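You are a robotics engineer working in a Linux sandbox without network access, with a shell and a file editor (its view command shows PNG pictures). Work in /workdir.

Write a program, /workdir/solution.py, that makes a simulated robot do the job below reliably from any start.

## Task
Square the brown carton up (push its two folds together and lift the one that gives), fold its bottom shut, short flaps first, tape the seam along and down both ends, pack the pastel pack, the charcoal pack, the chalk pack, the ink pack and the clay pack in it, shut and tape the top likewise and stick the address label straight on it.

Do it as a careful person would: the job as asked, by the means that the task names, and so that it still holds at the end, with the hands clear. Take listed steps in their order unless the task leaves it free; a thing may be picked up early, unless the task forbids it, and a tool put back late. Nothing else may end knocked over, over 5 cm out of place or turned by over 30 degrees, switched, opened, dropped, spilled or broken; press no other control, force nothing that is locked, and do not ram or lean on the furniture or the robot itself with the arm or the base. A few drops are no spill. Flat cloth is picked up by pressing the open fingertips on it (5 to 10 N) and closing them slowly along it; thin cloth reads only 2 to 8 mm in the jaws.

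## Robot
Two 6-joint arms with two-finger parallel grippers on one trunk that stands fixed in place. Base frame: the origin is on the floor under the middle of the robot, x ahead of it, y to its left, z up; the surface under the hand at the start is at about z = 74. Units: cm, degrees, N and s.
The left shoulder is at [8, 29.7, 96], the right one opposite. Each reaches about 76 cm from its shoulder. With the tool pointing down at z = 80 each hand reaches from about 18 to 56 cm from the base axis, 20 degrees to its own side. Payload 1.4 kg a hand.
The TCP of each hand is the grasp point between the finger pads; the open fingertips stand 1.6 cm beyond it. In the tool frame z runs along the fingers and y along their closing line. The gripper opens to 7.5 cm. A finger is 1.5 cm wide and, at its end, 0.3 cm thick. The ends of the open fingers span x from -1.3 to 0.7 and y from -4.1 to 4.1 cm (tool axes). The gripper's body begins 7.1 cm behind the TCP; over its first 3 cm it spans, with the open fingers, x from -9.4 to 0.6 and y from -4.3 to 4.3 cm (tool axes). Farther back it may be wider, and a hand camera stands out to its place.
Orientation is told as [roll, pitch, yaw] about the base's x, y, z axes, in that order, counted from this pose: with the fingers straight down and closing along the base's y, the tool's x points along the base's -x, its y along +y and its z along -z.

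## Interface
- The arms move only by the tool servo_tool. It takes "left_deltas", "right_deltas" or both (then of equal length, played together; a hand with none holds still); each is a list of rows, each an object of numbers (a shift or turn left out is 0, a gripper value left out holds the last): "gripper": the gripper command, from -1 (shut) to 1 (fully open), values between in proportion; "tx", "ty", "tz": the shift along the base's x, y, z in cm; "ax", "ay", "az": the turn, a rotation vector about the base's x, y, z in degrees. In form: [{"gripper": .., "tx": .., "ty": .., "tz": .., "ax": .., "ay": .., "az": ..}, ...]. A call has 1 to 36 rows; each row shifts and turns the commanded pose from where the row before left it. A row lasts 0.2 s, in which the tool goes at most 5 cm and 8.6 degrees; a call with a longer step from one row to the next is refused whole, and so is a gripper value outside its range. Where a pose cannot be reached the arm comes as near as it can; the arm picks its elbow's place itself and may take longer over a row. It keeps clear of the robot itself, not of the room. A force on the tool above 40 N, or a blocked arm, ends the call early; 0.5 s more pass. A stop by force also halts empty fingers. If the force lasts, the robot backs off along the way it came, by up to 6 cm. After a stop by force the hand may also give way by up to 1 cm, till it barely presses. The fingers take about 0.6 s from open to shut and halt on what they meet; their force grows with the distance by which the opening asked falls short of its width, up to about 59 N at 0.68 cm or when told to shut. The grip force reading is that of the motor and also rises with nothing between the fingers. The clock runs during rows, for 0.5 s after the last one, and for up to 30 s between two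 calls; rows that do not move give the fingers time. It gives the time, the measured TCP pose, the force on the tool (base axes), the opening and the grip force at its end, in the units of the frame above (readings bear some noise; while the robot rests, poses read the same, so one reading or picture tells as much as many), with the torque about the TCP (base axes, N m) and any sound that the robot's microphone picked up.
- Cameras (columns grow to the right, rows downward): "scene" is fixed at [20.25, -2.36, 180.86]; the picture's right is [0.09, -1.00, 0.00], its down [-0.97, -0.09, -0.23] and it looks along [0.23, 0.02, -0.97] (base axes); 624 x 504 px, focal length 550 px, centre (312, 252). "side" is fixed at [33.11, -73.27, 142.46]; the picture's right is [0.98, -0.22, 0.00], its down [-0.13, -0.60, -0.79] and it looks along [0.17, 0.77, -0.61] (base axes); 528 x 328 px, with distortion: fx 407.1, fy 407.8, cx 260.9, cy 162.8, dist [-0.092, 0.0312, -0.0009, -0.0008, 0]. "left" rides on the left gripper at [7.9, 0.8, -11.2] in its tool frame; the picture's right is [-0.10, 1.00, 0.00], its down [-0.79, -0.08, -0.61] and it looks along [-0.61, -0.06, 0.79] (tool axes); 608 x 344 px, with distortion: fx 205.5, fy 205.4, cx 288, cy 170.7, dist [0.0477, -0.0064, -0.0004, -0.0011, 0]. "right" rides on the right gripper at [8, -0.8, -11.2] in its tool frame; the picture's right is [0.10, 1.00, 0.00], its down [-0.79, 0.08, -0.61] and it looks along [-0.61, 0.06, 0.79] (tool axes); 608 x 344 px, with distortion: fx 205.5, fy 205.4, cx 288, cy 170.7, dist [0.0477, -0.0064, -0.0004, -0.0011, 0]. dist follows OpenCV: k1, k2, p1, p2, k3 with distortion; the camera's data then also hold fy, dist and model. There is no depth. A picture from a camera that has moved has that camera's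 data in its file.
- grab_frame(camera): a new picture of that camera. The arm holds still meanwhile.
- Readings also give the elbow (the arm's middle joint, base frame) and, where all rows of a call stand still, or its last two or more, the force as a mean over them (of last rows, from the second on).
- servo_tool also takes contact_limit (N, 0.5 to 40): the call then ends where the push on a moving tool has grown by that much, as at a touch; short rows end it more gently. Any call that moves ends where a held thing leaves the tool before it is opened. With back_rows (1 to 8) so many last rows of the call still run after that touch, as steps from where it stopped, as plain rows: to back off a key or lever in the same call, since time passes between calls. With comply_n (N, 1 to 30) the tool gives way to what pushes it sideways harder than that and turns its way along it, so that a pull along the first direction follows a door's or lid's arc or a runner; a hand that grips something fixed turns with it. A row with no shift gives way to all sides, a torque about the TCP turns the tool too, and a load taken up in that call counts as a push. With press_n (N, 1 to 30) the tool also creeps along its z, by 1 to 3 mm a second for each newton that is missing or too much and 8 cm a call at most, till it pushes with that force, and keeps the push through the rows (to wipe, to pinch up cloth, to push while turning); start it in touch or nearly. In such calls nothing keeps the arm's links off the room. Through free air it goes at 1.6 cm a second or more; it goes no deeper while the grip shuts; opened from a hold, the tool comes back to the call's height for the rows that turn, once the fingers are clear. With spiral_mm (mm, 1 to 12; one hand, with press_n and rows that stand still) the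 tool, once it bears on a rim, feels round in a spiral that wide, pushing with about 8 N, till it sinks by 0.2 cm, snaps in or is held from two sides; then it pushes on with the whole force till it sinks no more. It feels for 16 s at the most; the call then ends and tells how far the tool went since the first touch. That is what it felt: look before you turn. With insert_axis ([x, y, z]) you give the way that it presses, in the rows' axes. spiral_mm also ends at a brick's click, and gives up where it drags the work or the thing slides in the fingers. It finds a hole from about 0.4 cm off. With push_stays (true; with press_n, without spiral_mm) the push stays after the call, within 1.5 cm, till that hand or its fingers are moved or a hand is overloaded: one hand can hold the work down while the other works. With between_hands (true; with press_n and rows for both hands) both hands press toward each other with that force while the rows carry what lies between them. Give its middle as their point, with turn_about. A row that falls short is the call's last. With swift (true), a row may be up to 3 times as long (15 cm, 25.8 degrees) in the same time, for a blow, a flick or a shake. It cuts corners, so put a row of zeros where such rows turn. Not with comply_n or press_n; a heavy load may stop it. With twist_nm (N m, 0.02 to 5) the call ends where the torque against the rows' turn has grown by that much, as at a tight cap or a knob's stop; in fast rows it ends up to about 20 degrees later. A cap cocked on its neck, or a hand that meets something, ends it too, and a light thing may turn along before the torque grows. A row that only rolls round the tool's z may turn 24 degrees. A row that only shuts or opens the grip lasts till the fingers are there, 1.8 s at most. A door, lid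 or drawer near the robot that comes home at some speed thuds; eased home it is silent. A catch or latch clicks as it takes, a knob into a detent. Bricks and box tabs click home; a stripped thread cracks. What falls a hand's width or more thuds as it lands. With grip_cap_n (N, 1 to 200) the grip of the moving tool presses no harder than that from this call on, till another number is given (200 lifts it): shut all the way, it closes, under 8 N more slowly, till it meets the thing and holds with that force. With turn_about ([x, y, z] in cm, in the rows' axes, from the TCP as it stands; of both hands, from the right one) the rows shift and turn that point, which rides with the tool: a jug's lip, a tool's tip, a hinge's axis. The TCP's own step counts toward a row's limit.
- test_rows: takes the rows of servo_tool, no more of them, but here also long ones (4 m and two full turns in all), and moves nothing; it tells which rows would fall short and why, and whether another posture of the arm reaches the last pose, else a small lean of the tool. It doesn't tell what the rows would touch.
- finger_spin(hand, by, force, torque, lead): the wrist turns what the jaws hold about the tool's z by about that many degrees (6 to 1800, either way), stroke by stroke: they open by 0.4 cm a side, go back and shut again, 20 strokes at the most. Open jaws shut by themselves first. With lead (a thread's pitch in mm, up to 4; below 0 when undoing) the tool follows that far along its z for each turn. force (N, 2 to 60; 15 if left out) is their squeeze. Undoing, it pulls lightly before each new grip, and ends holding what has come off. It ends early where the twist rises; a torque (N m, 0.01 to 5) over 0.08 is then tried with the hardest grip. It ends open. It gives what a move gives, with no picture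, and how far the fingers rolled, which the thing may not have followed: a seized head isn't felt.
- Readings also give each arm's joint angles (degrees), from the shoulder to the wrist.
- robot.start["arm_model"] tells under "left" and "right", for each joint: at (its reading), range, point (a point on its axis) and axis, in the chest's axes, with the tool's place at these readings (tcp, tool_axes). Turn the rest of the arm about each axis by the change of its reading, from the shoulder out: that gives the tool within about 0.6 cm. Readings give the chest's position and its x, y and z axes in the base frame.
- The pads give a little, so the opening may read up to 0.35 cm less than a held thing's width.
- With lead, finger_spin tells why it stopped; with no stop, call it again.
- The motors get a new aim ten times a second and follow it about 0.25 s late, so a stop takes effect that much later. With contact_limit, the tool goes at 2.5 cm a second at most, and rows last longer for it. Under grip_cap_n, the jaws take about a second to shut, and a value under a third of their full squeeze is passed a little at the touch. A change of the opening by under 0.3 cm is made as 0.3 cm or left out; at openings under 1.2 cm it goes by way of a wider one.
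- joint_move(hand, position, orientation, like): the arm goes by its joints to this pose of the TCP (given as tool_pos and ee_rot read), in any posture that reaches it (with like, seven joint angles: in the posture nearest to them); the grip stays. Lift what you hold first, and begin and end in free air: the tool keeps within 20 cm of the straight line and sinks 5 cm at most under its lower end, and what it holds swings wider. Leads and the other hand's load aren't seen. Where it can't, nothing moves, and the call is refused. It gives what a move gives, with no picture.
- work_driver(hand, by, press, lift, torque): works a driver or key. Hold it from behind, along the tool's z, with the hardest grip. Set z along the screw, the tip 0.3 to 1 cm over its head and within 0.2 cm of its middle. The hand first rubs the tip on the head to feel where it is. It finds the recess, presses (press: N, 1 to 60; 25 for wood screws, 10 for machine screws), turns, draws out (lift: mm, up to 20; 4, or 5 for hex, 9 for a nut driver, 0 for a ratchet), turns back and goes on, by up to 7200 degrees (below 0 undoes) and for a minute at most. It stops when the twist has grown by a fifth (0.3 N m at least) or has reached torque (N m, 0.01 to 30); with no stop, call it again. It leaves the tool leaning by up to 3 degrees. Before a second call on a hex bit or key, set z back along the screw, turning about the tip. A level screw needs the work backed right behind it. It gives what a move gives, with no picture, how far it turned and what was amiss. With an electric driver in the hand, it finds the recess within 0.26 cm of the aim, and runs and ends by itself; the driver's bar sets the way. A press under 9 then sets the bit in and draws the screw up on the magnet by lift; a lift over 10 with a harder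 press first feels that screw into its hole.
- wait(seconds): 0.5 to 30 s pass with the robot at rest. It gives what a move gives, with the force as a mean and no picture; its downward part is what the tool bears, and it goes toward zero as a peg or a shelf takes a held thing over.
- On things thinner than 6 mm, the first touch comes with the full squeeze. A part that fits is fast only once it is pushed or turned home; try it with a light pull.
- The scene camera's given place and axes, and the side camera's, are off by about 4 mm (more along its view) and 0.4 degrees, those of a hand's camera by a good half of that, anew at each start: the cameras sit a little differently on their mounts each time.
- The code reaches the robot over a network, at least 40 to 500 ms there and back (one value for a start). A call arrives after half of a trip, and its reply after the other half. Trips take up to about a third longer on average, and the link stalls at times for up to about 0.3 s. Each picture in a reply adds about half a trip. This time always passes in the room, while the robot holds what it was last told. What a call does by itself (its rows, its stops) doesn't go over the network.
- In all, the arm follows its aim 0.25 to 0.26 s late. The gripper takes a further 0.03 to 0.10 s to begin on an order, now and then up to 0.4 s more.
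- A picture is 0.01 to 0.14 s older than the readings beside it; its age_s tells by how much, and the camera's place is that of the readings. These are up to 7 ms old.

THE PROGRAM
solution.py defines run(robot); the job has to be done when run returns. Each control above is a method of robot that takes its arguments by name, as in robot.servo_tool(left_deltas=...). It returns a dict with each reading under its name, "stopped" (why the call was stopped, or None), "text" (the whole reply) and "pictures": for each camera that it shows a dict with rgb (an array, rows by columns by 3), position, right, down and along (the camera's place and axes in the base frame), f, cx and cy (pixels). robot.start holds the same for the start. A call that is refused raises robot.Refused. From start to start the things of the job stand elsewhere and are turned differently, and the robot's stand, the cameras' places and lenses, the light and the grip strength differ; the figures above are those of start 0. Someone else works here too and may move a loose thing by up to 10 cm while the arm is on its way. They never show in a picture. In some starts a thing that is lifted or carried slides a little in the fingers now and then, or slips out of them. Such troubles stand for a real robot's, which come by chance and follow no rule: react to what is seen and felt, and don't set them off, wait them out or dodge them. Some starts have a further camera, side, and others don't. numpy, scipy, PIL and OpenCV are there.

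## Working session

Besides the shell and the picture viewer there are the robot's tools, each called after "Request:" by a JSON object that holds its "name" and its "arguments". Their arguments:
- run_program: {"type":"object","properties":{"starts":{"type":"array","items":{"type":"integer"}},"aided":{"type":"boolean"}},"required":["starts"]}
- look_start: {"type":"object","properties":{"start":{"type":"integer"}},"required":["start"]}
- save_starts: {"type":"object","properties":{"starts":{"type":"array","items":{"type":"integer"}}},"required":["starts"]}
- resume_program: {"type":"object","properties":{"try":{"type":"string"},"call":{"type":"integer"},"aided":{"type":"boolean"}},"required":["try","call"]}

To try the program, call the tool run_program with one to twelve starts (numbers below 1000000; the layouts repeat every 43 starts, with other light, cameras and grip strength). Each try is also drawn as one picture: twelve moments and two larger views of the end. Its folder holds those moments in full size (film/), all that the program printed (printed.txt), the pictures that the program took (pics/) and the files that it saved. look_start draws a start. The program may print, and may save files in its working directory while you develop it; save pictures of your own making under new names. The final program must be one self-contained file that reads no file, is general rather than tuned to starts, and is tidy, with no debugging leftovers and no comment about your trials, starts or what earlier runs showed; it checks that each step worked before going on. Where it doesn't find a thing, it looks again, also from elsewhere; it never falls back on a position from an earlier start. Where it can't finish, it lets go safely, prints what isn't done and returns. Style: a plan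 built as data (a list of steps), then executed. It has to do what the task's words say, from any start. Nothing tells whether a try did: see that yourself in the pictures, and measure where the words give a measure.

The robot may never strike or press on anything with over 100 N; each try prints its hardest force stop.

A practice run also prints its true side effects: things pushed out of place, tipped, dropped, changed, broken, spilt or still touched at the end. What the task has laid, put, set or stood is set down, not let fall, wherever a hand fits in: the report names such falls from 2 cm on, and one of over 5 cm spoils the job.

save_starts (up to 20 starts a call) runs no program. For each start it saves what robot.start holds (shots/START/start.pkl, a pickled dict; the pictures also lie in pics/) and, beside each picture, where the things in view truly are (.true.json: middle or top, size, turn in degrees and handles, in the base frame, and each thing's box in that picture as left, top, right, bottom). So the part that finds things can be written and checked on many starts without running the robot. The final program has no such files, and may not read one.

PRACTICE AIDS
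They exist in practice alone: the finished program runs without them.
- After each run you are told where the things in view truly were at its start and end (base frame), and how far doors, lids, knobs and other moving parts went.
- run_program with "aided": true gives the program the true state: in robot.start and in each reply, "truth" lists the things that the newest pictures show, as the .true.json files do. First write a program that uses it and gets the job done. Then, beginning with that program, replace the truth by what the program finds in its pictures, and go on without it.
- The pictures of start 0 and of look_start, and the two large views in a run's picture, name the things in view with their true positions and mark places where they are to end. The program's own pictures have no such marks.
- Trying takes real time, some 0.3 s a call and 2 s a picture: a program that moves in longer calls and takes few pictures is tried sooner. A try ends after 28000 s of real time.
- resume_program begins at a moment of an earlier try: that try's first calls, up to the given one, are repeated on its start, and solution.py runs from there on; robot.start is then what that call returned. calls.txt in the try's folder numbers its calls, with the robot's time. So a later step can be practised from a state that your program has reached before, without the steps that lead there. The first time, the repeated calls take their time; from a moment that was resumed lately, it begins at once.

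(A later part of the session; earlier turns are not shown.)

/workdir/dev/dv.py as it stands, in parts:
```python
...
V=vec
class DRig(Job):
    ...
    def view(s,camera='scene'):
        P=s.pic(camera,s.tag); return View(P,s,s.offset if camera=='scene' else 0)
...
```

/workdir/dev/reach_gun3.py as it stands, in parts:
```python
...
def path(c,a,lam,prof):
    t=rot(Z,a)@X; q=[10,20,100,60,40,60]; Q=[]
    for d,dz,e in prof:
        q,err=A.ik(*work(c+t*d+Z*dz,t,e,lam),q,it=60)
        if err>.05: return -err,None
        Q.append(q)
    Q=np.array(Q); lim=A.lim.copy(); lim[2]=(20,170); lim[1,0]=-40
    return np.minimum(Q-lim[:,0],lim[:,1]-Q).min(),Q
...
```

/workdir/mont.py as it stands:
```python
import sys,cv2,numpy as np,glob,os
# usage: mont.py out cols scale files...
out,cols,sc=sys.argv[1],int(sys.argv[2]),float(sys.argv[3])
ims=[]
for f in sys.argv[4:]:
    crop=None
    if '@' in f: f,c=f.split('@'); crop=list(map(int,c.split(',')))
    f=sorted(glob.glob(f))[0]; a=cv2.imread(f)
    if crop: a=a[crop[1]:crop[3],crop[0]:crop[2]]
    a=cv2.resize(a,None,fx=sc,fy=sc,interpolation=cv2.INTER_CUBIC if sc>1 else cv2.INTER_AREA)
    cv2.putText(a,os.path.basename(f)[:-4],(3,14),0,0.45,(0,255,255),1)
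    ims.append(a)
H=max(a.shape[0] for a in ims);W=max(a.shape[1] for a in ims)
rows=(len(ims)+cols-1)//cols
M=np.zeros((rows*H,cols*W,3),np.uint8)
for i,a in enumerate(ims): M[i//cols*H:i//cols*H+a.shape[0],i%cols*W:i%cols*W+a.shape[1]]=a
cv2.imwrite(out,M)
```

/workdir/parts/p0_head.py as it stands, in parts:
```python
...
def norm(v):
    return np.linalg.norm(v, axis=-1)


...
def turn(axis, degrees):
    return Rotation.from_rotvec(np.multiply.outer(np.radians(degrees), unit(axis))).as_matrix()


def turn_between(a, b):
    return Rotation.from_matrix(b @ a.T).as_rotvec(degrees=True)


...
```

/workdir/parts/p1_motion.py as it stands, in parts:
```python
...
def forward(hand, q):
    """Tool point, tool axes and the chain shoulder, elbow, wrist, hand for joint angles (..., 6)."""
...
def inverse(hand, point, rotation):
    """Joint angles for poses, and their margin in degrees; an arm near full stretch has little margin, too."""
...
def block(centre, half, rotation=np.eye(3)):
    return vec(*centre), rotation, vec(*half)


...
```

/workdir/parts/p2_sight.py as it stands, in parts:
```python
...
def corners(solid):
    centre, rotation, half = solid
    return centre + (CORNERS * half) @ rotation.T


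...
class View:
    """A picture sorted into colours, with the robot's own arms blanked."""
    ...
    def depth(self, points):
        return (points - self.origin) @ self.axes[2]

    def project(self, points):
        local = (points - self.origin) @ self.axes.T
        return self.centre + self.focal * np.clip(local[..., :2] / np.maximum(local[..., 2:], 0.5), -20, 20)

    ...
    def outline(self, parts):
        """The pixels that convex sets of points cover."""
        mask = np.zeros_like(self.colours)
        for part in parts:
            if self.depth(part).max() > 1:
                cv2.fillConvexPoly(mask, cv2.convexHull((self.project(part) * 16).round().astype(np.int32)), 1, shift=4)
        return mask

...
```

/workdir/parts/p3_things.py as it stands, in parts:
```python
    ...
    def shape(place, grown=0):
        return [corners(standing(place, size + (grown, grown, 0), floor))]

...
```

Request:
{"name": "run_program", "arguments": {"starts": [10,39,14], "aided": true}}

```text
start 10: the program ran to its end; ended at 223 s after 102 calls; force stops 0; side effects: none; picture: runs/087_start10/film.png
truly, at the start (base frame, cm): pastel pack middle [45.5, 27.9, 75.2], turned -41.0 degrees; brown carton inside top [46.0, 10.5, 81.8], turned -90.0 degrees; charcoal pack middle [39.3, 36.5, 75.1], turned 92.0 degrees; chalk pack middle [70.9, 8.3, 75.4], turned -44.0 degrees; ink pack middle [67.8, 23.8, 76.0], turned 157.0 degrees; clay pack middle [72.0, 36.3, 75.2], turned 91.0 degrees; address label middle [74.5, -16.0, 81.5], turned -90.0 degrees; brown carton back bottom flap middle [41.6, -4.5, 75.1], turned to 0.0 degrees (shut 90.0, open 0.0); brown carton right bottom flap middle [42.0, -8.0, 74.4], turned to -0.0 degrees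 (shut 90.0, open 0.0); brown carton back wall middle [50.5, -4.5, 75.1], turned to 178.0 degrees (shut 90.0, open 0.0); brown carton right wall middle [50.5, -8.0, 74.4], turned to 2.0 degrees (shut 90.0, open 0.0); brown carton front bottom flap middle [41.6, 10.5, 74.2], turned to 0.0 degrees (shut 90.0, open 0.0); brown carton left bottom flap middle [42.0, 14.0, 74.8], turned to 0.0 degrees (shut 90.0, open 0.0); red tape gun middle [52.4, -24.6, 76.9], turned 2.0 degrees; brown carton right top flap middle [59.0, -8.0, 74.4], turned to -0.0 degrees (shut 90.0, open 0.0); brown carton back top flap middle [59.4, -4.5, 75.1], turned to 0.0 degrees (shut 90.0, open 0.0)
truly, at the end (base frame, cm): pastel pack middle [45.5, 27.9, 75.2], turned -41.0 degrees; brown carton inside top [46.0, 10.5, 81.8], turned -90.0 degrees; charcoal pack middle [39.3, 36.5, 75.1], turned 92.0 degrees; chalk pack middle [70.9, 8.3, 75.4], turned -44.0 degrees; ink pack middle [67.8, 23.8, 76.0], turned 157.0 degrees; clay pack middle [72.0, 36.3, 75.2], turned 91.0 degrees; address label middle [74.5, -16.0, 81.5], turned -90.0 degrees; brown carton front bottom flap middle [41.6, 10.5, 74.2], turned to 0.0 degrees (shut 90.0, open 0.0); brown carton left bottom flap middle [42.0, 14.0, 74.8], turned to 0.0 degrees (shut 90.0, open 0.0); brown carton back bottom flap middle [41.6, -4.5, 75.1], turned to 0.0 degrees (shut 90.0, open 0.0); brown carton right bottom flap middle [42.0, -8.0, 74.4], turned to -0.0 degrees (shut 90.0, open 0.0)
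truly, parts that move: brown carton back bottom flap turns from 90 (shut) to 0 (open) degrees: 0 at the start, 0 to 0 on the way, 0 at the end; brown carton right bottom flap turns from 90 (shut) to 0 (open) degrees: -0 at the start, -0 to -0 on the way, -0 at the end; brown carton back wall turns from 90 (shut) to 0 (open) degrees: 178 at the start, 178 to 178 on the way, 178 at the end; brown carton right wall turns from 90 (shut) to 0 (open) degrees: 2 at the start, 2 to 2 on the way, 2 at the end; brown carton front bottom flap turns from 90 (shut) to 0 (open) degrees: 0 at the start, 0 to 0 on the way, 0 at the end; brown carton left bottom flap turns from 90 (shut) to 0 (open) degrees: 0 at the start, 0 to 0 on the way, 0 at the end; brown carton right top flap turns from 90 (shut) to 0 (open) degrees: -0 at the start, -0 to -0 on the way, -0 at the end; brown carton back top flap turns from 90 (shut) to 0 (open) degrees: 0 at the start, 0 to 0 on the way, 0 at the end

start 39: the program ran to its end; ended at 241 s after 103 calls; force stops 0; side effects: none; picture: runs/087_start39/film.png
truly, at the start (base frame, cm): brown carton middle [33.1, 3.2, 74.2], turned -80.0 degrees; pastel pack middle [41.2, 26.0, 75.2], turned -178.0 degrees; brown carton inside top [28.7, 2.5, 81.8], turned -80.0 degrees; charcoal pack middle [30.7, 37.0, 75.1], turned 94.0 degrees; chalk pack middle [55.1, 13.8, 75.4], turned -60.0 degrees; ink pack middle [63.8, 33.4, 76.0], turned -92.0 degrees; clay pack middle [63.3, 2.5, 75.2], turned -75.0 degrees; address label middle [68.5, -21.7, 81.5], turned -100.0 degrees; brown carton front bottom flap middle [24.3, 1.8, 74.2], turned to 0.0 degrees (shut 90.0, open 0.0); brown carton left bottom flap middle [24.1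, 5.3, 74.8], turned to 0.0 degrees (shut 90.0, open 0.0); brown carton back bottom flap middle [26.8, -13.0, 75.1], turned to 0.0 degrees (shut 90.0, open 0.0); brown carton left wall middle [32.5, 6.7, 74.8], turned to 2.0 degrees (shut 90.0, open 0.0); brown carton back wall middle [35.6, -11.5, 75.1], turned to 178.0 degrees (shut 90.0, open 0.0); brown carton right bottom flap middle [27.8, -16.4, 74.4], turned to -0.0 degrees (shut 90.0, open 0.0); brown carton right wall middle [36.2, -15.0, 74.4], turned to 2.0 degrees (shut 90.0, open 0.0); brown carton front top flap middle [41.8, 4.7, 74.2], turned to 0.0 degrees (shut 90.0, open 0.0)
truly, at the end (base frame, cm): pastel pack middle [41.2, 26.0, 75.2], turned -178.0 degrees; brown carton inside top [28.7, 2.5, 81.8], turned -80.0 degrees; charcoal pack middle [30.7, 37.0, 75.1], turned 94.0 degrees; chalk pack middle [55.1, 13.8, 75.4], turned -60.0 degrees; ink pack middle [63.8, 33.4, 76.0], turned -92.0 degrees; clay pack middle [63.3, 2.5, 75.2], turned -75.0 degrees; address label middle [68.5, -21.7, 81.5], turned -100.0 degrees; brown carton left bottom flap middle [24.1, 5.3, 74.8], turned to 0.0 degrees (shut 90.0, open 0.0); brown carton front bottom flap middle [24.3, 1.8, 74.2], turned to 0.0 degrees (shut 90.0, open 0.0); brown carton left wall middle [32.5, 6.7, 74.8], turned to 2.0 degrees (shut 90.0, open 0.0); brown carton back bottom flap middle [26.8, -13.0, 75.1], turned to 0.0 degrees (shut 90.0, open 0.0); brown carton left top flap middle [40.9, 8.1, 74.8], turned to 0.0 degrees (shut 90.0, open 0.0); brown carton front top flap middle [41.8, 4.7, 74.2], turned to 0.0 degrees (shut 90.0, open 0.0); brown carton right bottom flap middle [27.8, -16.4, 74.4], turned to -0.0 degrees (shut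 90.0, open 0.0); brown carton back wall middle [35.6, -11.5, 75.1], turned to 178.0 degrees (shut 90.0, open 0.0); brown carton right wall middle [36.2, -15.0, 74.4], turned to 2.0 degrees (shut 90.0, open 0.0)
truly, parts that move: brown carton front bottom flap turns from 90 (shut) to 0 (open) degrees: 0 at the start, 0 to 0 on the way, 0 at the end; brown carton left bottom flap turns from 90 (shut) to 0 (open) degrees: 0 at the start, 0 to 0 on the way, 0 at the end; brown carton back bottom flap turns from 90 (shut) to 0 (open) degrees: 0 at the start, 0 to 0 on the way, 0 at the end; brown carton left wall turns from 90 (shut) to 0 (open) degrees: 2 at the start, 2 to 2 on the way, 2 at the end; brown carton back wall turns from 90 (shut) to 0 (open) degrees: 178 at the start, 178 to 178 on the way, 178 at the end; brown carton right bottom flap turns from 90 (shut) to 0 (open) degrees: -0 at the start, -0 to -0 on the way, -0 at the end; brown carton right wall turns from 90 (shut) to 0 (open) degrees: 2 at the start, 2 to 2 on the way, 2 at the end; brown carton front top flap turns from 90 (shut) to 0 (open) degrees: 0 at the start, 0 to 0 on the way, 0 at the end

start 14: the program ran to its end; ended at 229 s after 102 calls; force stops 0; side effects: none; picture: runs/087_start14/film.png
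truly, at the start (base frame, cm): brown carton middle [40.5, 5.5, 74.2], turned -90.0 degrees; pastel pack middle [41.9, 34.0, 75.2], turned 176.0 degrees; brown carton inside top [36.0, 5.5, 81.8], turned -90.0 degrees; charcoal pack middle [29.4, 36.5, 75.1], turned -10.0 degrees; chalk pack middle [49.9, 24.0, 75.4], turned 163.0 degrees; ink pack middle [63.9, 35.6, 76.0], turned 16.0 degrees; clay pack middle [57.9, 13.8, 75.2], turned -103.0 degrees; address label middle [64.5, -21.0, 81.5], turned -90.0 degrees; brown carton back bottom flap middle [31.6, -9.5, 75.1], turned to 0.0 degrees (shut 90.0, open 0.0); brown carton front bottom flap middle [31.6, 5.5, 74.2], turned to 0.0 degrees (shut 90.0, open 0.0); brown carton back wall middle [40.5, -9.5, 75.1], turned to 178.0 degrees (shut 90.0, open 0.0); brown carton left bottom flap middle [32.0, 9.0, 74.8], turned to 0.0 degrees (shut 90.0, open 0.0); brown carton right wall middle [40.5, -13.0, 74.4], turned to 2.0 degrees (shut 90.0, open 0.0); brown carton left wall middle [40.5, 9.0, 74.8], turned to 2.0 degrees (shut 90.0, open 0.0); brown carton back top flap middle [49.4, -9.5, 75.1], turned to 0.0 degrees (shut 90.0, open 0.0); brown carton left top flap middle [49.0, 9.0, 74.8], turned to 0.0 degrees (shut 90.0, open 0.0)
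truly, at the end (base frame, cm): brown carton middle [40.5, 5.5, 74.2], turned -90.0 degrees; pastel pack middle [41.9, 34.0, 75.2], turned 176.0 degrees; brown carton inside top [36.0, 5.5, 81.8], turned -90.0 degrees; charcoal pack middle [29.4, 36.5, 75.1], turned -10.0 degrees; chalk pack middle [49.9, 24.0, 75.4], turned 163.0 degrees; ink pack middle [63.9, 35.6, 76.0], turned 16.0 degrees; clay pack middle [57.9, 13.8, 75.2], turned -103.0 degrees; address label middle [64.5, -21.0, 81.5], turned -90.0 degrees; brown carton left bottom flap middle [32.0, 9.0, 74.8], turned to 0.0 degrees (shut 90.0, open 0.0); brown carton front bottom flap middle [31.6, 5.5, 74.2], turned to 0.0 degrees (shut 90.0, open 0.0); brown carton back bottom flap middle [31.6, -9.5, 75.1], turned to 0.0 degrees (shut 90.0, open 0.0); brown carton left wall middle [40.5, 9.0, 74.8], turned to 2.0 degrees (shut 90.0, open 0.0); brown carton right bottom flap middle [32.0, -13.0, 74.4], turned to -0.0 degrees (shut 90.0, open 0.0); yellow t-shirt middle [48.1, -52.9, 77.2], its own corners (two of the hem, then the upper outer ends) [[48.9, -64.4, 74.2], [51.4, -50.5, 74.1], [43.4, -51.8, 74.1], [50.9, -56.8, 76.3]], the middle of its top edge [47.0, -60.9, 77.8], 20% lying open; brown carton back wall middle [40.5, -9.5, 75.1], turned to 178.0 degrees (shut 90.0, open 0.0); red tape gun middle [42.4, -29.6, 76.9], turned 2.0 degrees
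truly, parts that move: brown carton back bottom flap turns from 90 (shut) to 0 (open) degrees: 0 at the start, 0 to 0 on the way, 0 at the end; brown carton front bottom flap turns from 90 (shut) to 0 (open) degrees: 0 at the start, 0 to 0 on the way, 0 at the end; brown carton back wall turns from 90 (shut) to 0 (open) degrees: 178 at the start, 178 to 178 on the way, 178 at the end; brown carton left bottom flap turns from 90 (shut) to 0 (open) degrees: 0 at the start, 0 to 0 on the way, 0 at the end; brown carton right wall turns from 90 (shut) to 0 (open) degrees: 2 at the start, 2 to 2 on the way, 2 at the end; brown carton left wall turns from 90 (shut) to 0 (open) degrees: 2 at the start, 2 to 2 on the way, 2 at the end; brown carton back top flap turns from 90 (shut) to 0 (open) degrees: 0 at the start, 0 to 0 on the way, 0 at the end; brown carton left top flap turns from 90 (shut) to 0 (open) degrees: 0 at the start, 0 to 0 on the way, 0 at the end
```

```bash
cd /workdir/dev; export OMP_NUM_THREADS=1; cat > truecam.py <<'E'
"""true hand-camera pose from the truth boxes"""
from dv import *
def solids_of(truth,yaw):
    out=[]
    for t in truth:
        if 'box' not in t: continue
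        if t['name'].endswith('pack'): out.append((corners(block(t['centre'],V(*t['size'])/2,turn(Z,t['yaw']))),t['box'],1))
        elif t['name'].endswith('flap') and yaw is not None:
            L=22 if ('front' in t['name'] or 'back' in t['name']) else 14.4
            out.append((corners(block(t['centre'],V(L,7.5,.35)/2,turn(Z,yaw))),t['box'],.4))
    return out
def true_cam(P,truth,yaw,dist=True,ret=False):
    S=solids_of(truth,yaw); H,W=P['rgb'].shape[:2]
    R0=Rotation.from_matrix(np.array([P[k] for k in('right','down','along')])).as_matrix(); o=V(*P['position'])
    K=np.array([[P['f'],0,P['cx']],[0,P.get('fy',P['f']),P['cy']],[0,0,1.]]); D=V(*P.get('dist',[0]*5))*dist
    def res(v):
        R=R0@Rotation.from_rotvec(v[3:],degrees=True).as_matrix().T; r=[]
        for C,b,w in S:
            l=(C-o-v[:3])@R.T
            if l[:,2].min()<3 or np.abs(l[:,:2]/l[:,2:]).max()>1.6: r+=[0]*4; continue
            px=cv2.projectPoints(l,V(0,0,0),V(0,0,0),K,D)[0][:,0]; e=np.r_[px.min(0),px.max(0)]-b
            ok=np.array([b[0]>0,b[1]>0,b[2]<W-1,b[3]<H-1]); r+=list(w*e*ok)
        return np.r_[r,v[:3]*.02,v[3:]*.01]
    f=least_squares(res,np.zeros(6),loss='soft_l1',f_scale=.7); n=(f.fun[:-6]!=0).sum()
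    cov=np.linalg.inv(f.jac.T@f.jac)*0.25
    return f.x,np.sqrt((f.fun[:-6]**2).sum()/max(n-6,1)),n,cov
def load(run):
    out=[]; yaw=None; fs=sorted(glob.glob('/workdir/runs/%s/p*.pkl'%run))
    for f in fs:
        d=pickle.load(open(f,'rb'))
        for t in d['truth']:
            if t['name']=='brown carton inside' and yaw is None: yaw=t['yaw']
    for f in fs:
        if '_cal_' not in f: continue
        d=pickle.load(open(f,'rb')); h=f[:-4].split('_')[-1]; v,rms,n,cov=true_cam(d['P'],d['truth'],yaw)
        R=Rotation.from_euler('xyz',d['r'][h+'_ee_rot'],degrees=True).as_matrix()@DOWN; p=V(*d['r'][h+'_tool_pos'])
        out.append(dict(h=h,v=v,rms=rms,n=n,cov=cov,pose=(p,R),cam=V(*d['P']['position']),q=inverse(h,p,R)[0],d=d,f=f))
    return out
if __name__=='__main__':
    for s in load(sys.argv[1]):
        D=Rotation.from_rotvec(s['v'][3:],degrees=True).as_matrix(); tip=s['pose'][0]+s['pose'][1]@TIP
        e=s['cam']+s['v'][:3]+D@(tip-s['cam'])-tip
        print(s['h'][0],'n%d rms%.1f'%(s['n'],s['rms']),'q',s['q'].round().astype(int),'tip',e.round(1),'rot',s['v'][3:].round(1),'tool',(s['v'][3:]@s['pose'][1]).round(1))
E
python truecam.py 087_start10
```

```text
l n0 rms0.0 q [ 20   7 117  46  91  37] tip [0. 0. 0.] rot [0. 0. 0.] tool [0. 0. 0.]
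l n0 rms0.0 q [ 28  12 102  75  99  24] tip [0. 0. 0.] rot [0. 0. 0.] tool [0. 0. 0.]
l n0 rms0.0 q [-7 41 75 75 38  0] tip [0. 0. 0.] rot [0. 0. 0.] tool [0. 0. 0.]
l n0 rms0.0 q [  8  17 103  34  62  67] tip [0. 0. 0.] rot [0. 0. 0.] tool [0. 0. 0.]
l n0 rms0.0 q [  7   4 112  40  69  11] tip [0. 0. 0.] rot [0. 0. 0.] tool [0. 0. 0.]
l n0 rms0.0 q [-11 -21 135  41  53  -9] tip [0. 0. 0.] rot [0. 0. 0.] tool [0. 0. 0.]
l n0 rms0.0 q [ 25   0 137  16  92  13] tip [0. 0. 0.] rot [0. 0. 0.] tool [0. 0. 0.]
l n0 rms0.0 q [  0  27 100  35  38  21] tip [0. 0. 0.] rot [0. 0. 0.] tool [0. 0. 0.]
l n0 rms0.0 q [18 37 82 65 87 39] tip [0. 0. 0.] rot [0. 0. 0.] tool [0. 0. 0.]
l n0 rms0.0 q [ 47   4 116  40 110  16] tip [0. 0. 0.] rot [0. 0. 0.] tool [0. 0. 0.]
l n0 rms0.0 q [ 61  18 100  48 120  50] tip [ 0. -0.  0.] rot [0. 0. 0.] tool [0. 0. 0.]
l n0 rms0.0 q [ 55  25  92  68 117  41] tip [0. 0. 0.] rot [0. 0. 0.] tool [0. 0. 0.]
l n0 rms0.0 q [22 28 85 73 49 66] tip [0. 0. 0.] rot [0. 0. 0.] tool [0. 0. 0.]
l n0 rms0.0 q [ 54  -9 133  19 109  25] tip [0. 0. 0.] rot [0. 0. 0.] tool [0. 0. 0.]
l n0 rms0.0 q [ 23  10 105  29  74  25] tip [0. 0. 0.] rot [0. 0. 0.] tool [0. 0. 0.]
l n0 rms0.0 q [ 29  15  97  32  83 106] tip [0. 0. 0.] rot [0. 0. 0.] tool [0. 0. 0.]
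l n0 rms0.0 q [ 1 13 95 61 78 95] tip [0. 0. 0.] rot [0. 0. 0.] tool [0. 0. 0.]
l n0 rms0.0 q [ 63  12 118  41 130  25] tip [0. 0. 0.] rot [0. 0. 0.] tool [0. 0. 0.]
l n0 rms0.0 q [26 17 95 77 95 26] tip [0. 0. 0.] rot [0. 0. 0.] tool [0. 0. 0.]
l n0 rms0.0 q [39 38 83 48 71 74] tip [0. 0. 0.] rot [0. 0. 0.] tool [0. 0. 0.]
l n0 rms0.0 q [ 41  25  86  74 103  74] tip [0. 0. 0.] rot [0. 0. 0.] tool [0. 0. 0.]
l n0 rms0.0 q [  6 -10 128  14  65 -72] tip [0. 0. 0.] rot [0. 0. 0.] tool [0. 0. 0.]
r n0 rms0.0 q [ 34  -4 134  25 113 -20] tip [0. 0. 0.] rot [0. 0. 0.] tool [0. 0. 0.]
r n0 rms0.0 q [ 43   0 120  46  96 -45] tip [0. 0. 0.] rot [0. 0. 0.] tool [0. 0. 0.]
r n0 rms0.0 q [ 53  -5 157 -20 115 -55] tip [0. 0. 0.] rot [0. 0. 0.] tool [0. 0. 0.]
r n0 rms0.0 q [ 49  18 116  17 129 -46] tip [0. 0. 0.] rot [0. 0. 0.] tool [0. 0. 0.]
r n0 rms0.0 q [45 38 75 53 84 -7] tip [0. 0. 0.] rot [0. 0. 0.] tool [0. 0. 0.]
r n0 rms0.0 q [ 61  31  80  69 103  17] tip [ 0. -0.  0.] rot [0. 0. 0.] tool [0. 0. 0.]
r n0 rms0.0 q [-7 35 85 61 43 21] tip [0. 0. 0.] rot [0. 0. 0.] tool [0. 0. 0.]
r n0 rms0.0 q [10 42 81 60 57 43] tip [0. 0. 0.] rot [0. 0. 0.] tool [0. 0. 0.]
r n0 rms0.0 q [ 49  24  89  33 101 -12] tip [ 0. -0.  0.] rot [0. 0. 0.] tool [0. 0. 0.]
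r n0 rms0.0 q [ 49  37  91  20 116  74] tip [0. 0. 0.] rot [0. 0. 0.] tool [0. 0. 0.]
r n0 rms0.0 q [46 46 70 60 86  2] tip [0. 0. 0.] rot [0. 0. 0.] tool [0. 0. 0.]
r n0 rms0.0 q [43 24 84 55 72 89] tip [0. 0. 0.] rot [0. 0. 0.] tool [0. 0. 0.]
r n0 rms0.0 q [ 53  32  68  59 114 -41] tip [ 0. -0.  0.] rot [0. 0. 0.] tool [0. 0. 0.]
r n0 rms0.0 q [  1  19 144 -35  45  95] tip [0. 0. 0.] rot [0. 0. 0.] tool [0. 0. 0.]
r n0 rms0.0 q [ 16  18  86  77  81 -58] tip [0. 0. 0.] rot [0. 0. 0.] tool [0. 0. 0.]
r n0 rms0.0 q [ 13  35  87  55  86 -16] tip [0. 0. 0.] rot [0. 0. 0.] tool [0. 0. 0.]
r n0 rms0.0 q [ 30 -10 147   4  81  55] tip [0. 0. 0.] rot [0. 0. 0.] tool [0. 0. 0.]
r n0 rms0.0 q [ 21  31  77  61  91 -35] tip [0. 0. 0.] rot [0. 0. 0.] tool [0. 0. 0.]
r n0 rms0.0 q [ 8 37 89 68 68 -2] tip [0. 0. 0.] rot [0. 0. 0.] tool [0. 0. 0.]
r n0 rms0.0 q [ 26   8 106  55 106 -69] tip [0. 0. 0.] rot [0. 0. 0.] tool [0. 0. 0.]
r n0 rms0.0 q [32 25 98 57 88 18] tip [0. 0. 0.] rot [0. 0. 0.] tool [0. 0. 0.]
r n0 rms0.0 q [ 27  25 102  19  65  20] tip [0. 0. 0.] rot [0. 0. 0.] tool [0. 0. 0.]
```

```bash
cd /workdir/dev; python - <<'E'
from dv import *
d=pickle.load(open('/workdir/runs/087_start10/p003_cal_left.pkl','rb'))
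for t in d['truth'][:5]: print(t)
E
ls ../runs/087_start10/pics | head; python ../mont.py ../v/m.png 3 0.6 ../runs/087_start10/p00[3-9]_cal_left.png ../runs/087_start10/p02[5-9]_cal_right.png
```

```text
{'name': 'pastel pack', 'centre': [45.5, 27.9, 75.2], 'size': [5.6, 8.5, 2.4], 'yaw': -41.0, 'tilt': 0, 'foot_top_z': [74.0, 76.4]}
{'name': 'brown carton inside', 'top': [46.0, 10.5, 81.8], 'size': [20.8, 13.8], 'yaw': -90.0}
{'name': 'charcoal pack', 'centre': [39.3, 36.5, 75.1], 'size': [4.0, 10.0, 2.2], 'yaw': 92.0, 'tilt': 0, 'foot_top_z': [74.0, 76.2]}
{'name': 'chalk pack', 'centre': [70.9, 8.3, 75.4], 'size': [5.2, 8.2, 2.8], 'yaw': -44.0, 'tilt': 0, 'foot_top_z': [74.0, 76.8]}
{'name': 'ink pack', 'centre': [67.8, 23.8, 76.0], 'size': [4.2, 6.2, 4.0], 'yaw': 157.0, 'tilt': 0, 'foot_top_z': [74.0, 78.0]}
000_left.json
000_left.png
000_right.json
000_right.png
000_scene.json
000_scene.png
000_side.json
000_side.png
004_scene.json
004_scene.png
```

View /workdir/v/m.png

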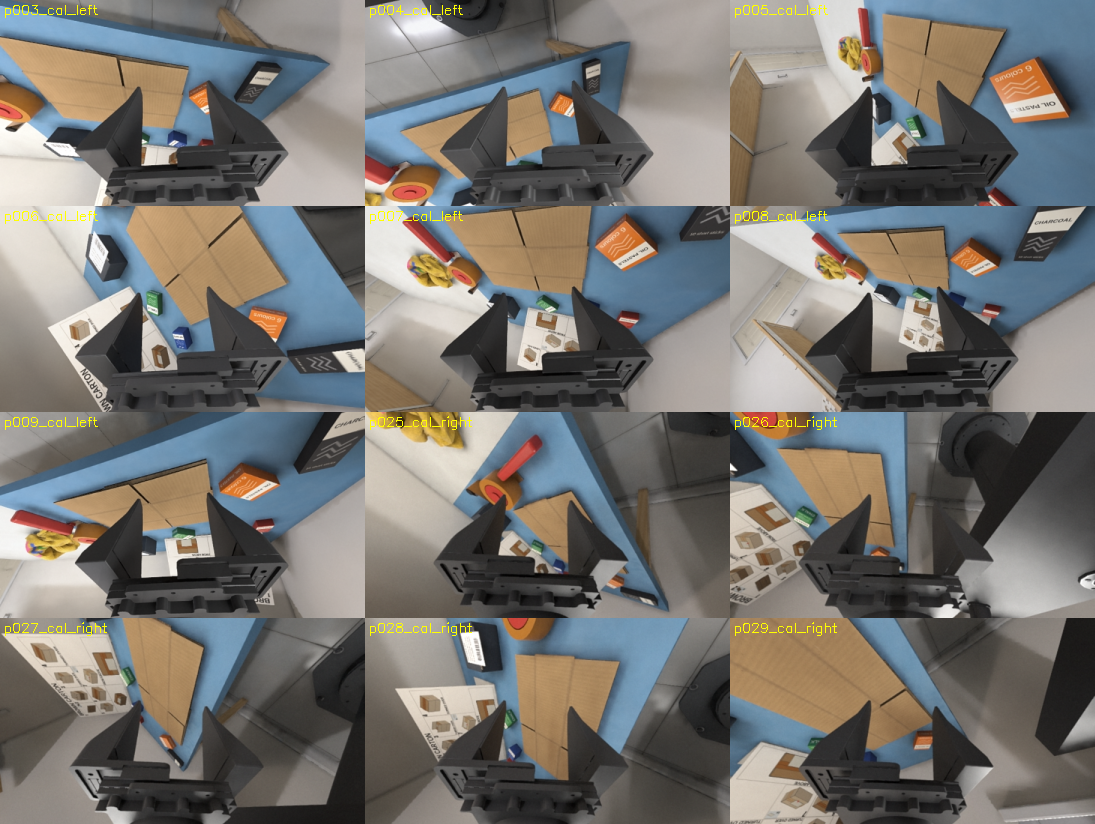

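```bash
cd /workdir/dev; export OMP_NUM_THREADS=1; cat > truecam.py <<'E'
"""true hand-camera pose from silhouettes of the true things"""
from dv import *
from scipy.ndimage import map_coordinates, distance_transform_edt
def flat_parts(place):
    return [block(on(place,(s,0,z)),(l/2,w/2,.18),turn(Z,place[2])) for s,l,w,z in ((7.5,22,25.3,74.2),(-11,15,24.5,74.4),(11,15,24.5,74.8),(-7.5,22,25.3,75.1))]
def edge_points(solid,step=1.2):
    C=corners(solid)
    return np.vstack([np.linspace(C[i],C[j],int(norm(C[i]-C[j])/step)+2)[1:-1] for i in range(8) for j in range(i) if i^j in(1,2,4)])
class R_:
    def __init__(s,r): s.reading=r
    pose=Rig.pose; width=Rig.width
def prep(d):
    v=View(d['P'],R_(d['r'])); hid=v.colours==HIDDEN; mat=v.colours==0
    mat=cv2.morphologyEx(cv2.morphologyEx(mat.astype(np.uint8),cv2.MORPH_OPEN,np.ones((3,3))),cv2.MORPH_CLOSE,np.ones((3,3)))>0
    dh,idx=distance_transform_edt(hid,return_indices=True); mat=mat[tuple(idx)]
    v.sd=cv2.GaussianBlur(np.where(mat,distance_transform_edt(mat)-.5,.5-distance_transform_edt(~mat)),(0,0),1); v.free=distance_transform_edt(~np.pad(hid,1,constant_values=True))[1:-1,1:-1]
    return v
def moved(v,P,x):
    return v.origin+(P-v.origin-x[:3])@Rotation.from_rotvec(x[3:],degrees=True).as_matrix()
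def samp(im,px): return map_coordinates(im,px.T[::-1],order=1,mode='nearest')
def true_cam(v,big,small):
    x=np.zeros(6)
    for S,sc,cut in ((big,8,60),(big,4,25),(big+small,2,10),(big+small,1,4),(big+small,.5,2.5)):
        P=np.vstack([edge_points(s) for s in S]); m=v.outline([moved(v,corners(s),x) for s in S if v.depth(moved(v,corners(s),x)).min()>1]); inside=distance_transform_edt(m)
        px=v.project(moved(v,P,x)); ok=(samp(inside,px)<1.1)&(samp(v.free,px)>3)&(abs(samp(v.sd,px))<cut)&(v.depth(moved(v,P,x))>3)&(px>0).all(1)&(px<(607,343)).all(1); P=P[ok]
        if len(P)<15: return x,9,0,np.eye(6)*99
        f=least_squares(lambda x:np.r_[samp(v.sd,v.project(moved(v,P,x))),x[:3]*sc,x[3:]*sc*.1],x,loss='soft_l1',f_scale=sc,diff_step=None,x_scale=1); x=f.x
    v.P=v.project(moved(v,P,x))
    return x,np.sqrt(np.mean(f.fun[:-6]**2)),len(P),np.linalg.inv(f.jac.T@f.jac)*2
def load(run):
    fn='/workdir/runs/%s/truecam.pkl'%run
    if os.path.exists(fn): return pickle.load(open(fn,'rb'))
    out=[]; T={}; fs=sorted(glob.glob('/workdir/runs/%s/p[0-9]*.pkl'%run))
    for f in fs: T.update({t['name']:t for t in pickle.load(open(f,'rb'))['truth']})
    yaw=T['brown carton inside']['yaw']%180; c=(V(*T['brown carton back wall']['centre'])+7.5*turn(Z,yaw)@X); big=flat_parts(V(c[0],c[1],yaw))
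    small=[block(t['centre'],V(*t['size'])/2,turn(Z,t['yaw'])) for k,t in T.items() if k.endswith('pack')]
    for f in fs:
        if '_cal_' not in f: continue
        d=pickle.load(open(f,'rb')); h=f[:-4].split('_')[-1]; view=prep(d); v,rms,n,cov=true_cam(view,big,small)
        p,R=R_(d['r']).pose(h)
        if n:
            im=view.rgb[:,:,::-1].copy()
            for q in view.P: cv2.circle(im,tuple(q.round().astype(int).tolist()),1,(0,0,255),-1)
            cv2.imwrite(f[:-4]+'_fit.png',im)
        out.append(dict(h=h,v=v,rms=rms,n=n,cov=cov,pose=(p,R),cam=V(*d['P']['position']),q=inverse(h,p,R)[0],aim=d['aim'][h],f=f))
    pickle.dump(out,open(fn,'wb')); return out
if __name__=='__main__':
    for s in load(sys.argv[1]):
        D=Rotation.from_rotvec(s['v'][3:],degrees=True).as_matrix(); tip=s['pose'][0]+s['pose'][1]@TIP
        e=s['cam']+s['v'][:3]+D@(tip-s['cam'])-tip
        print(s['h'][0],'n%d rms%.1f sd%.1f'%(s['n'],s['rms'],np.sqrt(np.trace(s['cov'][3:,3:]))),'q',s['q'].round().astype(int),'tip',e.round(1),'rot',s['v'][3:].round(1),'tool',(s['v'][3:]@s['pose'][1]).round(1))
E
time python truecam.py 087_start10
```

```text
l n102 rms0.7 sd0.5 q [ 20   7 117  46  91  37] tip [ 0.5 -0.1 -0.4] rot [ 1.4  0.8 -2.5] tool [-1.2  0.6  2.7]
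l n102 rms0.8 sd1.0 q [ 28  12 102  75  99  24] tip [ 0.9 -0.  -0.2] rot [ 0.4  1.8 -2.1] tool [-0.4  1.3  2.4]
l n117 rms0.6 sd0.6 q [-7 41 75 75 38  0] tip [ 0.9 -0.4 -0.9] rot [-0.6 -1.4 -2. ] tool [0.4 0.9 2.3]
l n97 rms0.7 sd0.8 q [  8  17 103  34  62  67] tip [ 0.3  0.8 -1.3] rot [ 0.7 -1.  -2.7] tool [-0.3  0.6  2.8]
l n104 rms0.9 sd0.6 q [  7   4 112  40  69  11] tip [ 0.8 -0.1 -0.8] rot [ 0.9  0.1 -2.7] tool [0.1 1.3 2.6]
l n112 rms0.8 sd0.5 q [-11 -21 135  41  53  -9] tip [ 0.9 -0.6 -0.2] rot [ 1.   0.  -2.1] tool [0.2 1.3 2. ]
l n114 rms0.8 sd0.5 q [ 25   0 137  16  92  13] tip [ 0.9  0.2 -0.5] rot [ 1.8  0.6 -2.7] tool [-0.3  1.2  3.1]
l n52 rms1.1 sd0.7 q [  0  27 100  35  38  21] tip [ 0.5 -0.6 -0.3] rot [ 1.1 -1.  -1.9] tool [-0.7  0.9  2.2]
l n65 rms1.0 sd0.7 q [18 37 82 65 87 39] tip [ 0.8  0.4 -0.7] rot [ 0.   0.7 -2.8] tool [-0.5  0.6  2.8]
l n108 rms0.6 sd0.6 q [ 47   4 116  40 110  16] tip [ 0.9  0.2 -0.2] rot [ 2.8  1.2 -2.4] tool [-0.6  1.6  3.5]
l n106 rms0.8 sd0.6 q [ 61  18 100  48 120  50] tip [ 1.1  0.7 -0.4] rot [ 3.3  0.4 -2.8] tool [-1.2  0.3  4.2]
l n101 rms0.8 sd0.7 q [ 55  25  92  68 117  41] tip [ 1.   0.1 -0.2] rot [ 2.1  1.3 -2.7] tool [-0.9  0.5  3.5]
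l n39 rms0.5 sd4.5 q [22 28 85 73 49 66] tip [0.1 0.5 1. ] rot [ 1.1 -1.1 -1.8] tool [-1.2 -1.2  1.7]
l n103 rms0.7 sd0.5 q [ 54  -9 133  19 109  25] tip [ 0.9  0.2 -0.4] rot [ 3.5 -0.  -2.2] tool [-1.   1.3  3.7]
l n80 rms0.7 sd0.6 q [ 23  10 105  29  74  25] tip [ 0.5 -0.1 -0.6] rot [ 2.2 -0.5 -2.3] tool [-1.   1.   2.9]
l n105 rms0.6 sd0.9 q [ 29  15  97  32  83 106] tip [ 0.4  0.2 -1.7] rot [ 3.1 -0.6 -1.8] tool [-0.9 -1.8  3. ]
l n117 rms0.9 sd1.2 q [ 1 13 95 61 78 95] tip [-0.8  0.7 -1.7] rot [ 0.8 -1.3 -3. ] tool [ 0.6 -0.1  3.3]
l n86 rms0.7 sd0.7 q [ 63  12 118  41 130  25] tip [ 1.   0.4 -0.1] rot [ 3.4  1.  -2.4] tool [-0.7  0.8  4.1]
l n83 rms0.9 sd1.0 q [26 17 95 77 95 26] tip [ 0.8 -0.  -0.3] rot [ 0.4  1.3 -2.7] tool [-0.7  0.9  2.8]
l n33 rms0.4 sd2.5 q [39 38 83 48 71 74] tip [ 0.7  1.5 -0.1] rot [-0.5  0.7 -3.2] tool [-0.8  1.7  2.8]
l n91 rms0.9 sd0.8 q [ 41  25  86  74 103  74] tip [ 0.7  0.5 -0.5] rot [ 1.4  1.  -2.2] tool [-1.2 -0.3  2.5]
l n86 rms0.3 sd1.2 q [  6 -10 128  14  65 -72] tip [-0.3 -1.2 -1.2] rot [ 2.  -1.2 -1.4] tool [0.  0.4 2.7]
r n58 rms0.7 sd1.3 q [ 34  -4 134  25 113 -20] tip [ 0.7 -0.9 -1.2] rot [ 2.5  2.5 -2.2] tool [-2.8  1.1  2.9]
r n74 rms0.9 sd0.9 q [ 43   0 120  46  96 -45] tip [-0.2 -1.6 -0.6] rot [ 1.4  4.  -3.8] tool [-3.6 -0.2  4.4]
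r n82 rms0.9 sd1.0 q [ 53  -5 157 -20 115 -55] tip [ 0.6 -1.3 -2.2] rot [ 2.1  3.2 -0.1] tool [-2.6 -1.2  2.5]
r n73 rms0.9 sd1.3 q [ 49  18 116  17 129 -46] tip [ 0.4 -1.3 -1.2] rot [ 2.7  3.8 -1.3] tool [-4.1 -0.7  2.4]
r n56 rms0.6 sd0.9 q [45 38 75 53 84 -7] tip [-0.2 -0.9 -0.7] rot [ 0.2  3.5 -3.6] tool [-1.9  1.7  4.4]
r n61 rms0.6 sd1.3 q [ 61  31  80  69 103  17] tip [ 0.1 -1.1 -0.4] rot [-0.5  3.  -4.5] tool [-1.4  3.5  4. ]
r n99 rms0.7 sd0.7 q [-7 35 85 61 43 21] tip [ 1.1 -0.6  0.5] rot [ 2.9  5.3 -3.3] tool [-1.6  2.2  6.3]
r n110 rms0.7 sd0.7 q [10 42 81 60 57 43] tip [ 0.9 -0.4  0.4] rot [ 0.9  4.8 -4.5] tool [-0.5  2.4  6.2]
r n100 rms0.9 sd0.8 q [ 49  24  89  33 101 -12] tip [-0.1 -0.8 -1.3] rot [ 0.9  4.3 -2.8] tool [-2.2  2.6  4. ]
r n80 rms0.7 sd0.7 q [ 49  37  91  20 116  74] tip [ 0.4 -1.1 -0.8] rot [ 1.6  3.9 -2.6] tool [2.5 2.8 3.3]
r n38 rms0.3 sd1.7 q [46 46 70 60 86  2] tip [-0.1 -0.8 -0.1] rot [-0.9  3.8 -4.5] tool [-1.7  3.   4.9]
r n90 rms0.9 sd1.0 q [43 24 84 55 72 89] tip [ 0.3 -0.5 -1.3] rot [-1.4  3.6 -4.1] tool [2.  0.2 5.3]
r n105 rms0.7 sd1.2 q [ 53  32  68  59 114 -41] tip [-0.1 -0.9 -1.9] rot [ 1.3  3.  -3.6] tool [-2.9  0.7  3.7]
r n76 rms0.6 sd1.2 q [  1  19 144 -35  45  95] tip [ 0.7 -0.8  0.3] rot [ 3.4  7.  -0.8] tool [2.6 1.3 7.3]
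r n99 rms0.7 sd1.4 q [ 16  18  86  77  81 -58] tip [-0.5 -0.3 -1.5] rot [ 2.5  1.7 -4.8] tool [-1.6 -2.4  4.9]
r n92 rms0.7 sd1.0 q [ 13  35  87  55  86 -16] tip [-0.3 -0.  -1.3] rot [ 3.1  0.4 -4.1] tool [-2.6 -1.3  4.3]
r n107 rms0.7 sd0.7 q [ 30 -10 147   4  81  55] tip [-0.1 -0.3 -0.3] rot [ 1.4  4.4 -3.3] tool [1.6 1.8 5.2]
r n110 rms0.7 sd0.8 q [ 21  31  77  61  91 -35] tip [-0.6 -0.4 -1.2] rot [ 2.4  2.  -4.1] tool [-2.4 -0.4  4.6]
r n72 rms1.0 sd1.5 q [ 8 37 89 68 68 -2] tip [ 0.5 -0.5  1.1] rot [-0.3  2.2 -4.5] tool [-1.2  0.4  4.8]
r n37 rms0.5 sd4.0 q [ 26   8 106  55 106 -69] tip [-0.5 -0.2 -1.1] rot [ 0.3  1.8 -4.3] tool [-2.5  0.7  3.8]
r n55 rms1.0 sd2.1 q [32 25 98 57 88 18] tip [ 0.1 -0.7  0.4] rot [-0.3  2.6 -5. ] tool [-0.5  2.4  5.1]
r n91 rms0.8 sd0.8 q [ 27  25 102  19  65  20] tip [ 0.1 -0.9 -0.5] rot [ 1.5  5.  -1.9] tool [-1.1  2.5  4.9]
real	0m6.262s
user	0m6.035s
sys	0m0.252s
```

```bash
cd /workdir/dev; export OMP_NUM_THREADS=1; cat > calfit.py <<'E'
from truecam import *
def grav(h,q):
    # gravity torque per joint (Nm), rough masses
    def U(q):
        p,R,(sh,el,wr,root)=forward(h,q); return 9.81*.01*(1.2*(sh[2]+el[2])/2+.4*el[2]+.6*(el[2]+wr[2])/2+.35*wr[2]+.35*root[2]+.7*(p+R@V(-3,0,-10))[2])
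    return np.array([(U(q+.01*e)-U(q))/np.radians(.01) for e in np.eye(6)])
def pred(s,dq,mount):
    p0,R0,_=forward(s['h'],s['q']); p,R,_=forward(s['h'],s['q']+dq); c=(s['cam']-p0)@R0
    return np.r_[p+R@(c+mount[:3])-s['cam'],turn_between(R0,R@Rotation.from_rotvec(mount[3:],degrees=True).as_matrix())]
def tiperr(s,v):
    D=Rotation.from_rotvec(v[3:],degrees=True).as_matrix(); tip=s['pose'][0]+s['pose'][1]@TIP
    return s['cam']+v[:3]+D@(tip-s['cam'])-tip
for run in sys.argv[1:]:
  S=load(run)
  for h in SIDE:
    ss=[s for s in S if s['h']==h and s['n']>50]
    for s in ss: s['g']=grav(h,s['q']); s['L']=np.linalg.cholesky(np.linalg.inv(s['cov']+np.diag([.01]*3+[.01]*3))).T; s['lag']=inverse(h,*s['aim'])[0]-s['q']
    for name,feat in (('const',lambda s:0*s['g']),('grav',lambda s:s['g']),('sign',lambda s:np.tanh(s['g']*20)),('lag',lambda s:np.tanh(s['lag']*3))):
        def res(x): return np.concatenate([s['L']@(pred(s,x[:6]+x[12:]*feat(s),x[6:12])-s['v']) for s in ss]+[x[:6]/3,x[6:9]/.2,x[9:12]/.25,x[12:]/3])
        f=least_squares(res,np.zeros(18),loss='soft_l1'); x=f.x
        e=np.array([tiperr(s,pred(s,x[:6]+x[12:]*feat(s),x[6:12]))-tiperr(s,s['v']) for s in ss]); r=np.array([(pred(s,x[:6]+x[12:]*feat(s),x[6:12])-s['v'])[3:] for s in ss])
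        print(run[4:],h[0],name,'cost %.0f/%d'%(f.cost,len(ss)),'dq',x[:6].round(1),'k',x[12:].round(1) if name!='const' else x[6:12].round(1),'tip',e.std(0).round(2),'rot',r.std(0).round(1))
E
python calfit.py 087_start10 087_start39 087_start14
```

```text
start10 l const cost 78/20 dq [ 0.   0.6 -0.7  1.4  0.3 -2.9] k [-0.9 -0.1  0.7  0.3  0.   0. ] tip [0.25 0.32 0.31] rot [0.4 0.5 0.3]
start10 l grav cost 56/20 dq [-0.1  1.  -1.4  1.3  0.2 -3. ] k [-0.   0.  -0.1 -0.9  1.1 -0.3] tip [0.22 0.29 0.29] rot [0.3 0.6 0.3]
start10 l sign cost 51/20 dq [-0.2  0.4 -0.7  1.8  0.3 -3. ] k [ 0.  -0.4  0.7 -0.4  0.2 -0.2] tip [0.22 0.27 0.32] rot [0.3 0.6 0.3]
start10 l lag cost 64/20 dq [ 0.   0.9 -1.3  1.7  0.3 -2.8] k [-0.2 -0.2 -0.1 -0.2  0.  -0. ] tip [0.27 0.28 0.29] rot [0.4 0.6 0.3]
start10 r const cost 109/20 dq [-1.8  1.6 -1.2  2.1 -2.5  2.9] k [-0.  -0.   0.   0.2 -0.2  0. ] tip [0.37 0.38 0.58] rot [0.6 1.1 0.5]
start10 r grav cost 97/20 dq [-1.7  1.2 -1.9  1.3 -2.2  3. ] k [-0.  -0.  -0.3 -1.2 -0.  -0.3] tip [0.34 0.39 0.59] rot [0.7 1.  0.6]
start10 r sign cost 100/20 dq [-1.8  0.7 -0.5  1.9 -2.4  2.9] k [ 0.  -0.7  0.5 -0.4 -0.2  0. ] tip [0.34 0.39 0.6 ] rot [0.7 1.  0.5]
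start10 r lag cost 94/20 dq [-1.9  1.9 -1.1  1.8 -2.5  2.8] k [-0.2 -0.2 -0.2 -0.3 -0.1 -0.1] tip [0.38 0.39 0.58] rot [0.6 1.  0.5]
start39 l const cost 101/17 dq [-0.2  0.9 -1.4  2.5  1.9 -0. ] k [ 0.2 -0.3  0.3  0.  -0.   0.1] tip [0.31 0.65 0.48] rot [1.1 0.5 0.8]
start39 l grav cost 79/17 dq [-0.1  1.1 -1.   1.9  1.9  0.1] k [-0.   0.   0.1 -1.1  1.6 -0. ] tip [0.28 0.54 0.49] rot [1.2 0.4 0.8]
start39 l sign cost 75/17 dq [-0.1  0.3 -0.4  1.9  1.8  0.1] k [ 0.  -0.3  0.4 -0.4  0.4 -0.1] tip [0.28 0.53 0.52] rot [1.3 0.4 0.8]
start39 l lag cost 83/17 dq [-0.4  1.2 -1.7  2.8  1.6 -0.1] k [-0.3 -0.2 -0.2 -0.4 -0.1  0.2] tip [0.33 0.55 0.49] rot [1.3 0.4 0.8]
start39 r const cost 91/11 dq [ 1.4 -1.4  1.9 -3.3  2.4  3.5] k [-0.   0.  -0.1 -0.2 -0.4  0. ] tip [0.62 3.62 1.87] rot [2.3 1.4 1.9]
start39 r grav cost 78/11 dq [ 1.3 -3.2  1.5 -3.4  2.2  3.4] k [ 0.  -0.2 -0.2 -0.8 -0.9  0.7] tip [0.61 3.6  1.94] rot [2.4 1.3 1.9]
start39 r sign cost 91/11 dq [ 1.4 -0.7  1.  -3.3  2.4  3.5] k [ 0.   0.7 -1.   0.   0.   0.1] tip [0.62 3.62 1.87] rot [2.3 1.5 1.9]
start39 r lag cost 87/11 dq [ 1.4 -1.4  2.  -3.3  2.2  3.4] k [-0.3 -0.2 -0.1  0.2 -0.2 -0. ] tip [0.54 3.62 1.86] rot [2.4 1.4 1.8]
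start14 l const cost 41/19 dq [ 0.7 -0.2  0.6 -1.2  1.6  1. ] k [-0.1 -0.1 -0.3 -0.3  0.1  0. ] tip [0.22 0.16 0.16] rot [0.3 0.6 0.3]
start14 l grav cost 36/19 dq [ 0.6 -0.6  0.9 -0.8  1.6  1. ] k [-0.  -0.1  0.1 -0.8 -0.5 -1.4] tip [0.2  0.18 0.15] rot [0.3 0.5 0.3]
start14 l sign cost 37/19 dq [ 0.7 -0.1  0.2 -1.   1.6  1.1] k [-0.   0.1 -0.2 -0.2 -0.  -0.2] tip [0.21 0.17 0.15] rot [0.3 0.6 0.3]
start14 l lag cost 37/19 dq [ 0.6 -0.2  0.7 -1.3  1.6  1.1] k [-0.2 -0.1 -0.1 -0.1 -0.  -0.1] tip [0.22 0.14 0.15] rot [0.2 0.5 0.2]
start14 r const cost 74/18 dq [-0.6  1.5 -1.7  2.1  0.2 -2. ] k [ 0.2  0.1 -0.1  0.6 -0.  -0.1] tip [0.27 0.4  0.41] rot [0.7 0.9 0.4]
start14 r grav cost 65/18 dq [-0.4  2.3 -3.7  1.9  0.4 -1.8] k [-0.   0.1 -0.5 -0.4  0.4  0.6] tip [0.31 0.38 0.37] rot [0.7 0.9 0.4]
start14 r sign cost 67/18 dq [-0.4  0.7 -0.9  2.1  0.4 -1.9] k [ 0.  -0.7  0.9 -0.3 -0.   0.1] tip [0.3  0.39 0.42] rot [0.7 0.9 0.4]
start14 r lag cost 55/18 dq [-0.6  1.6 -1.9  2.2  0.3 -2. ] k [-0.3 -0.1  0.  -0.  -0.2 -0.2] tip [0.28 0.39 0.42] rot [0.7 1.  0.2]
```

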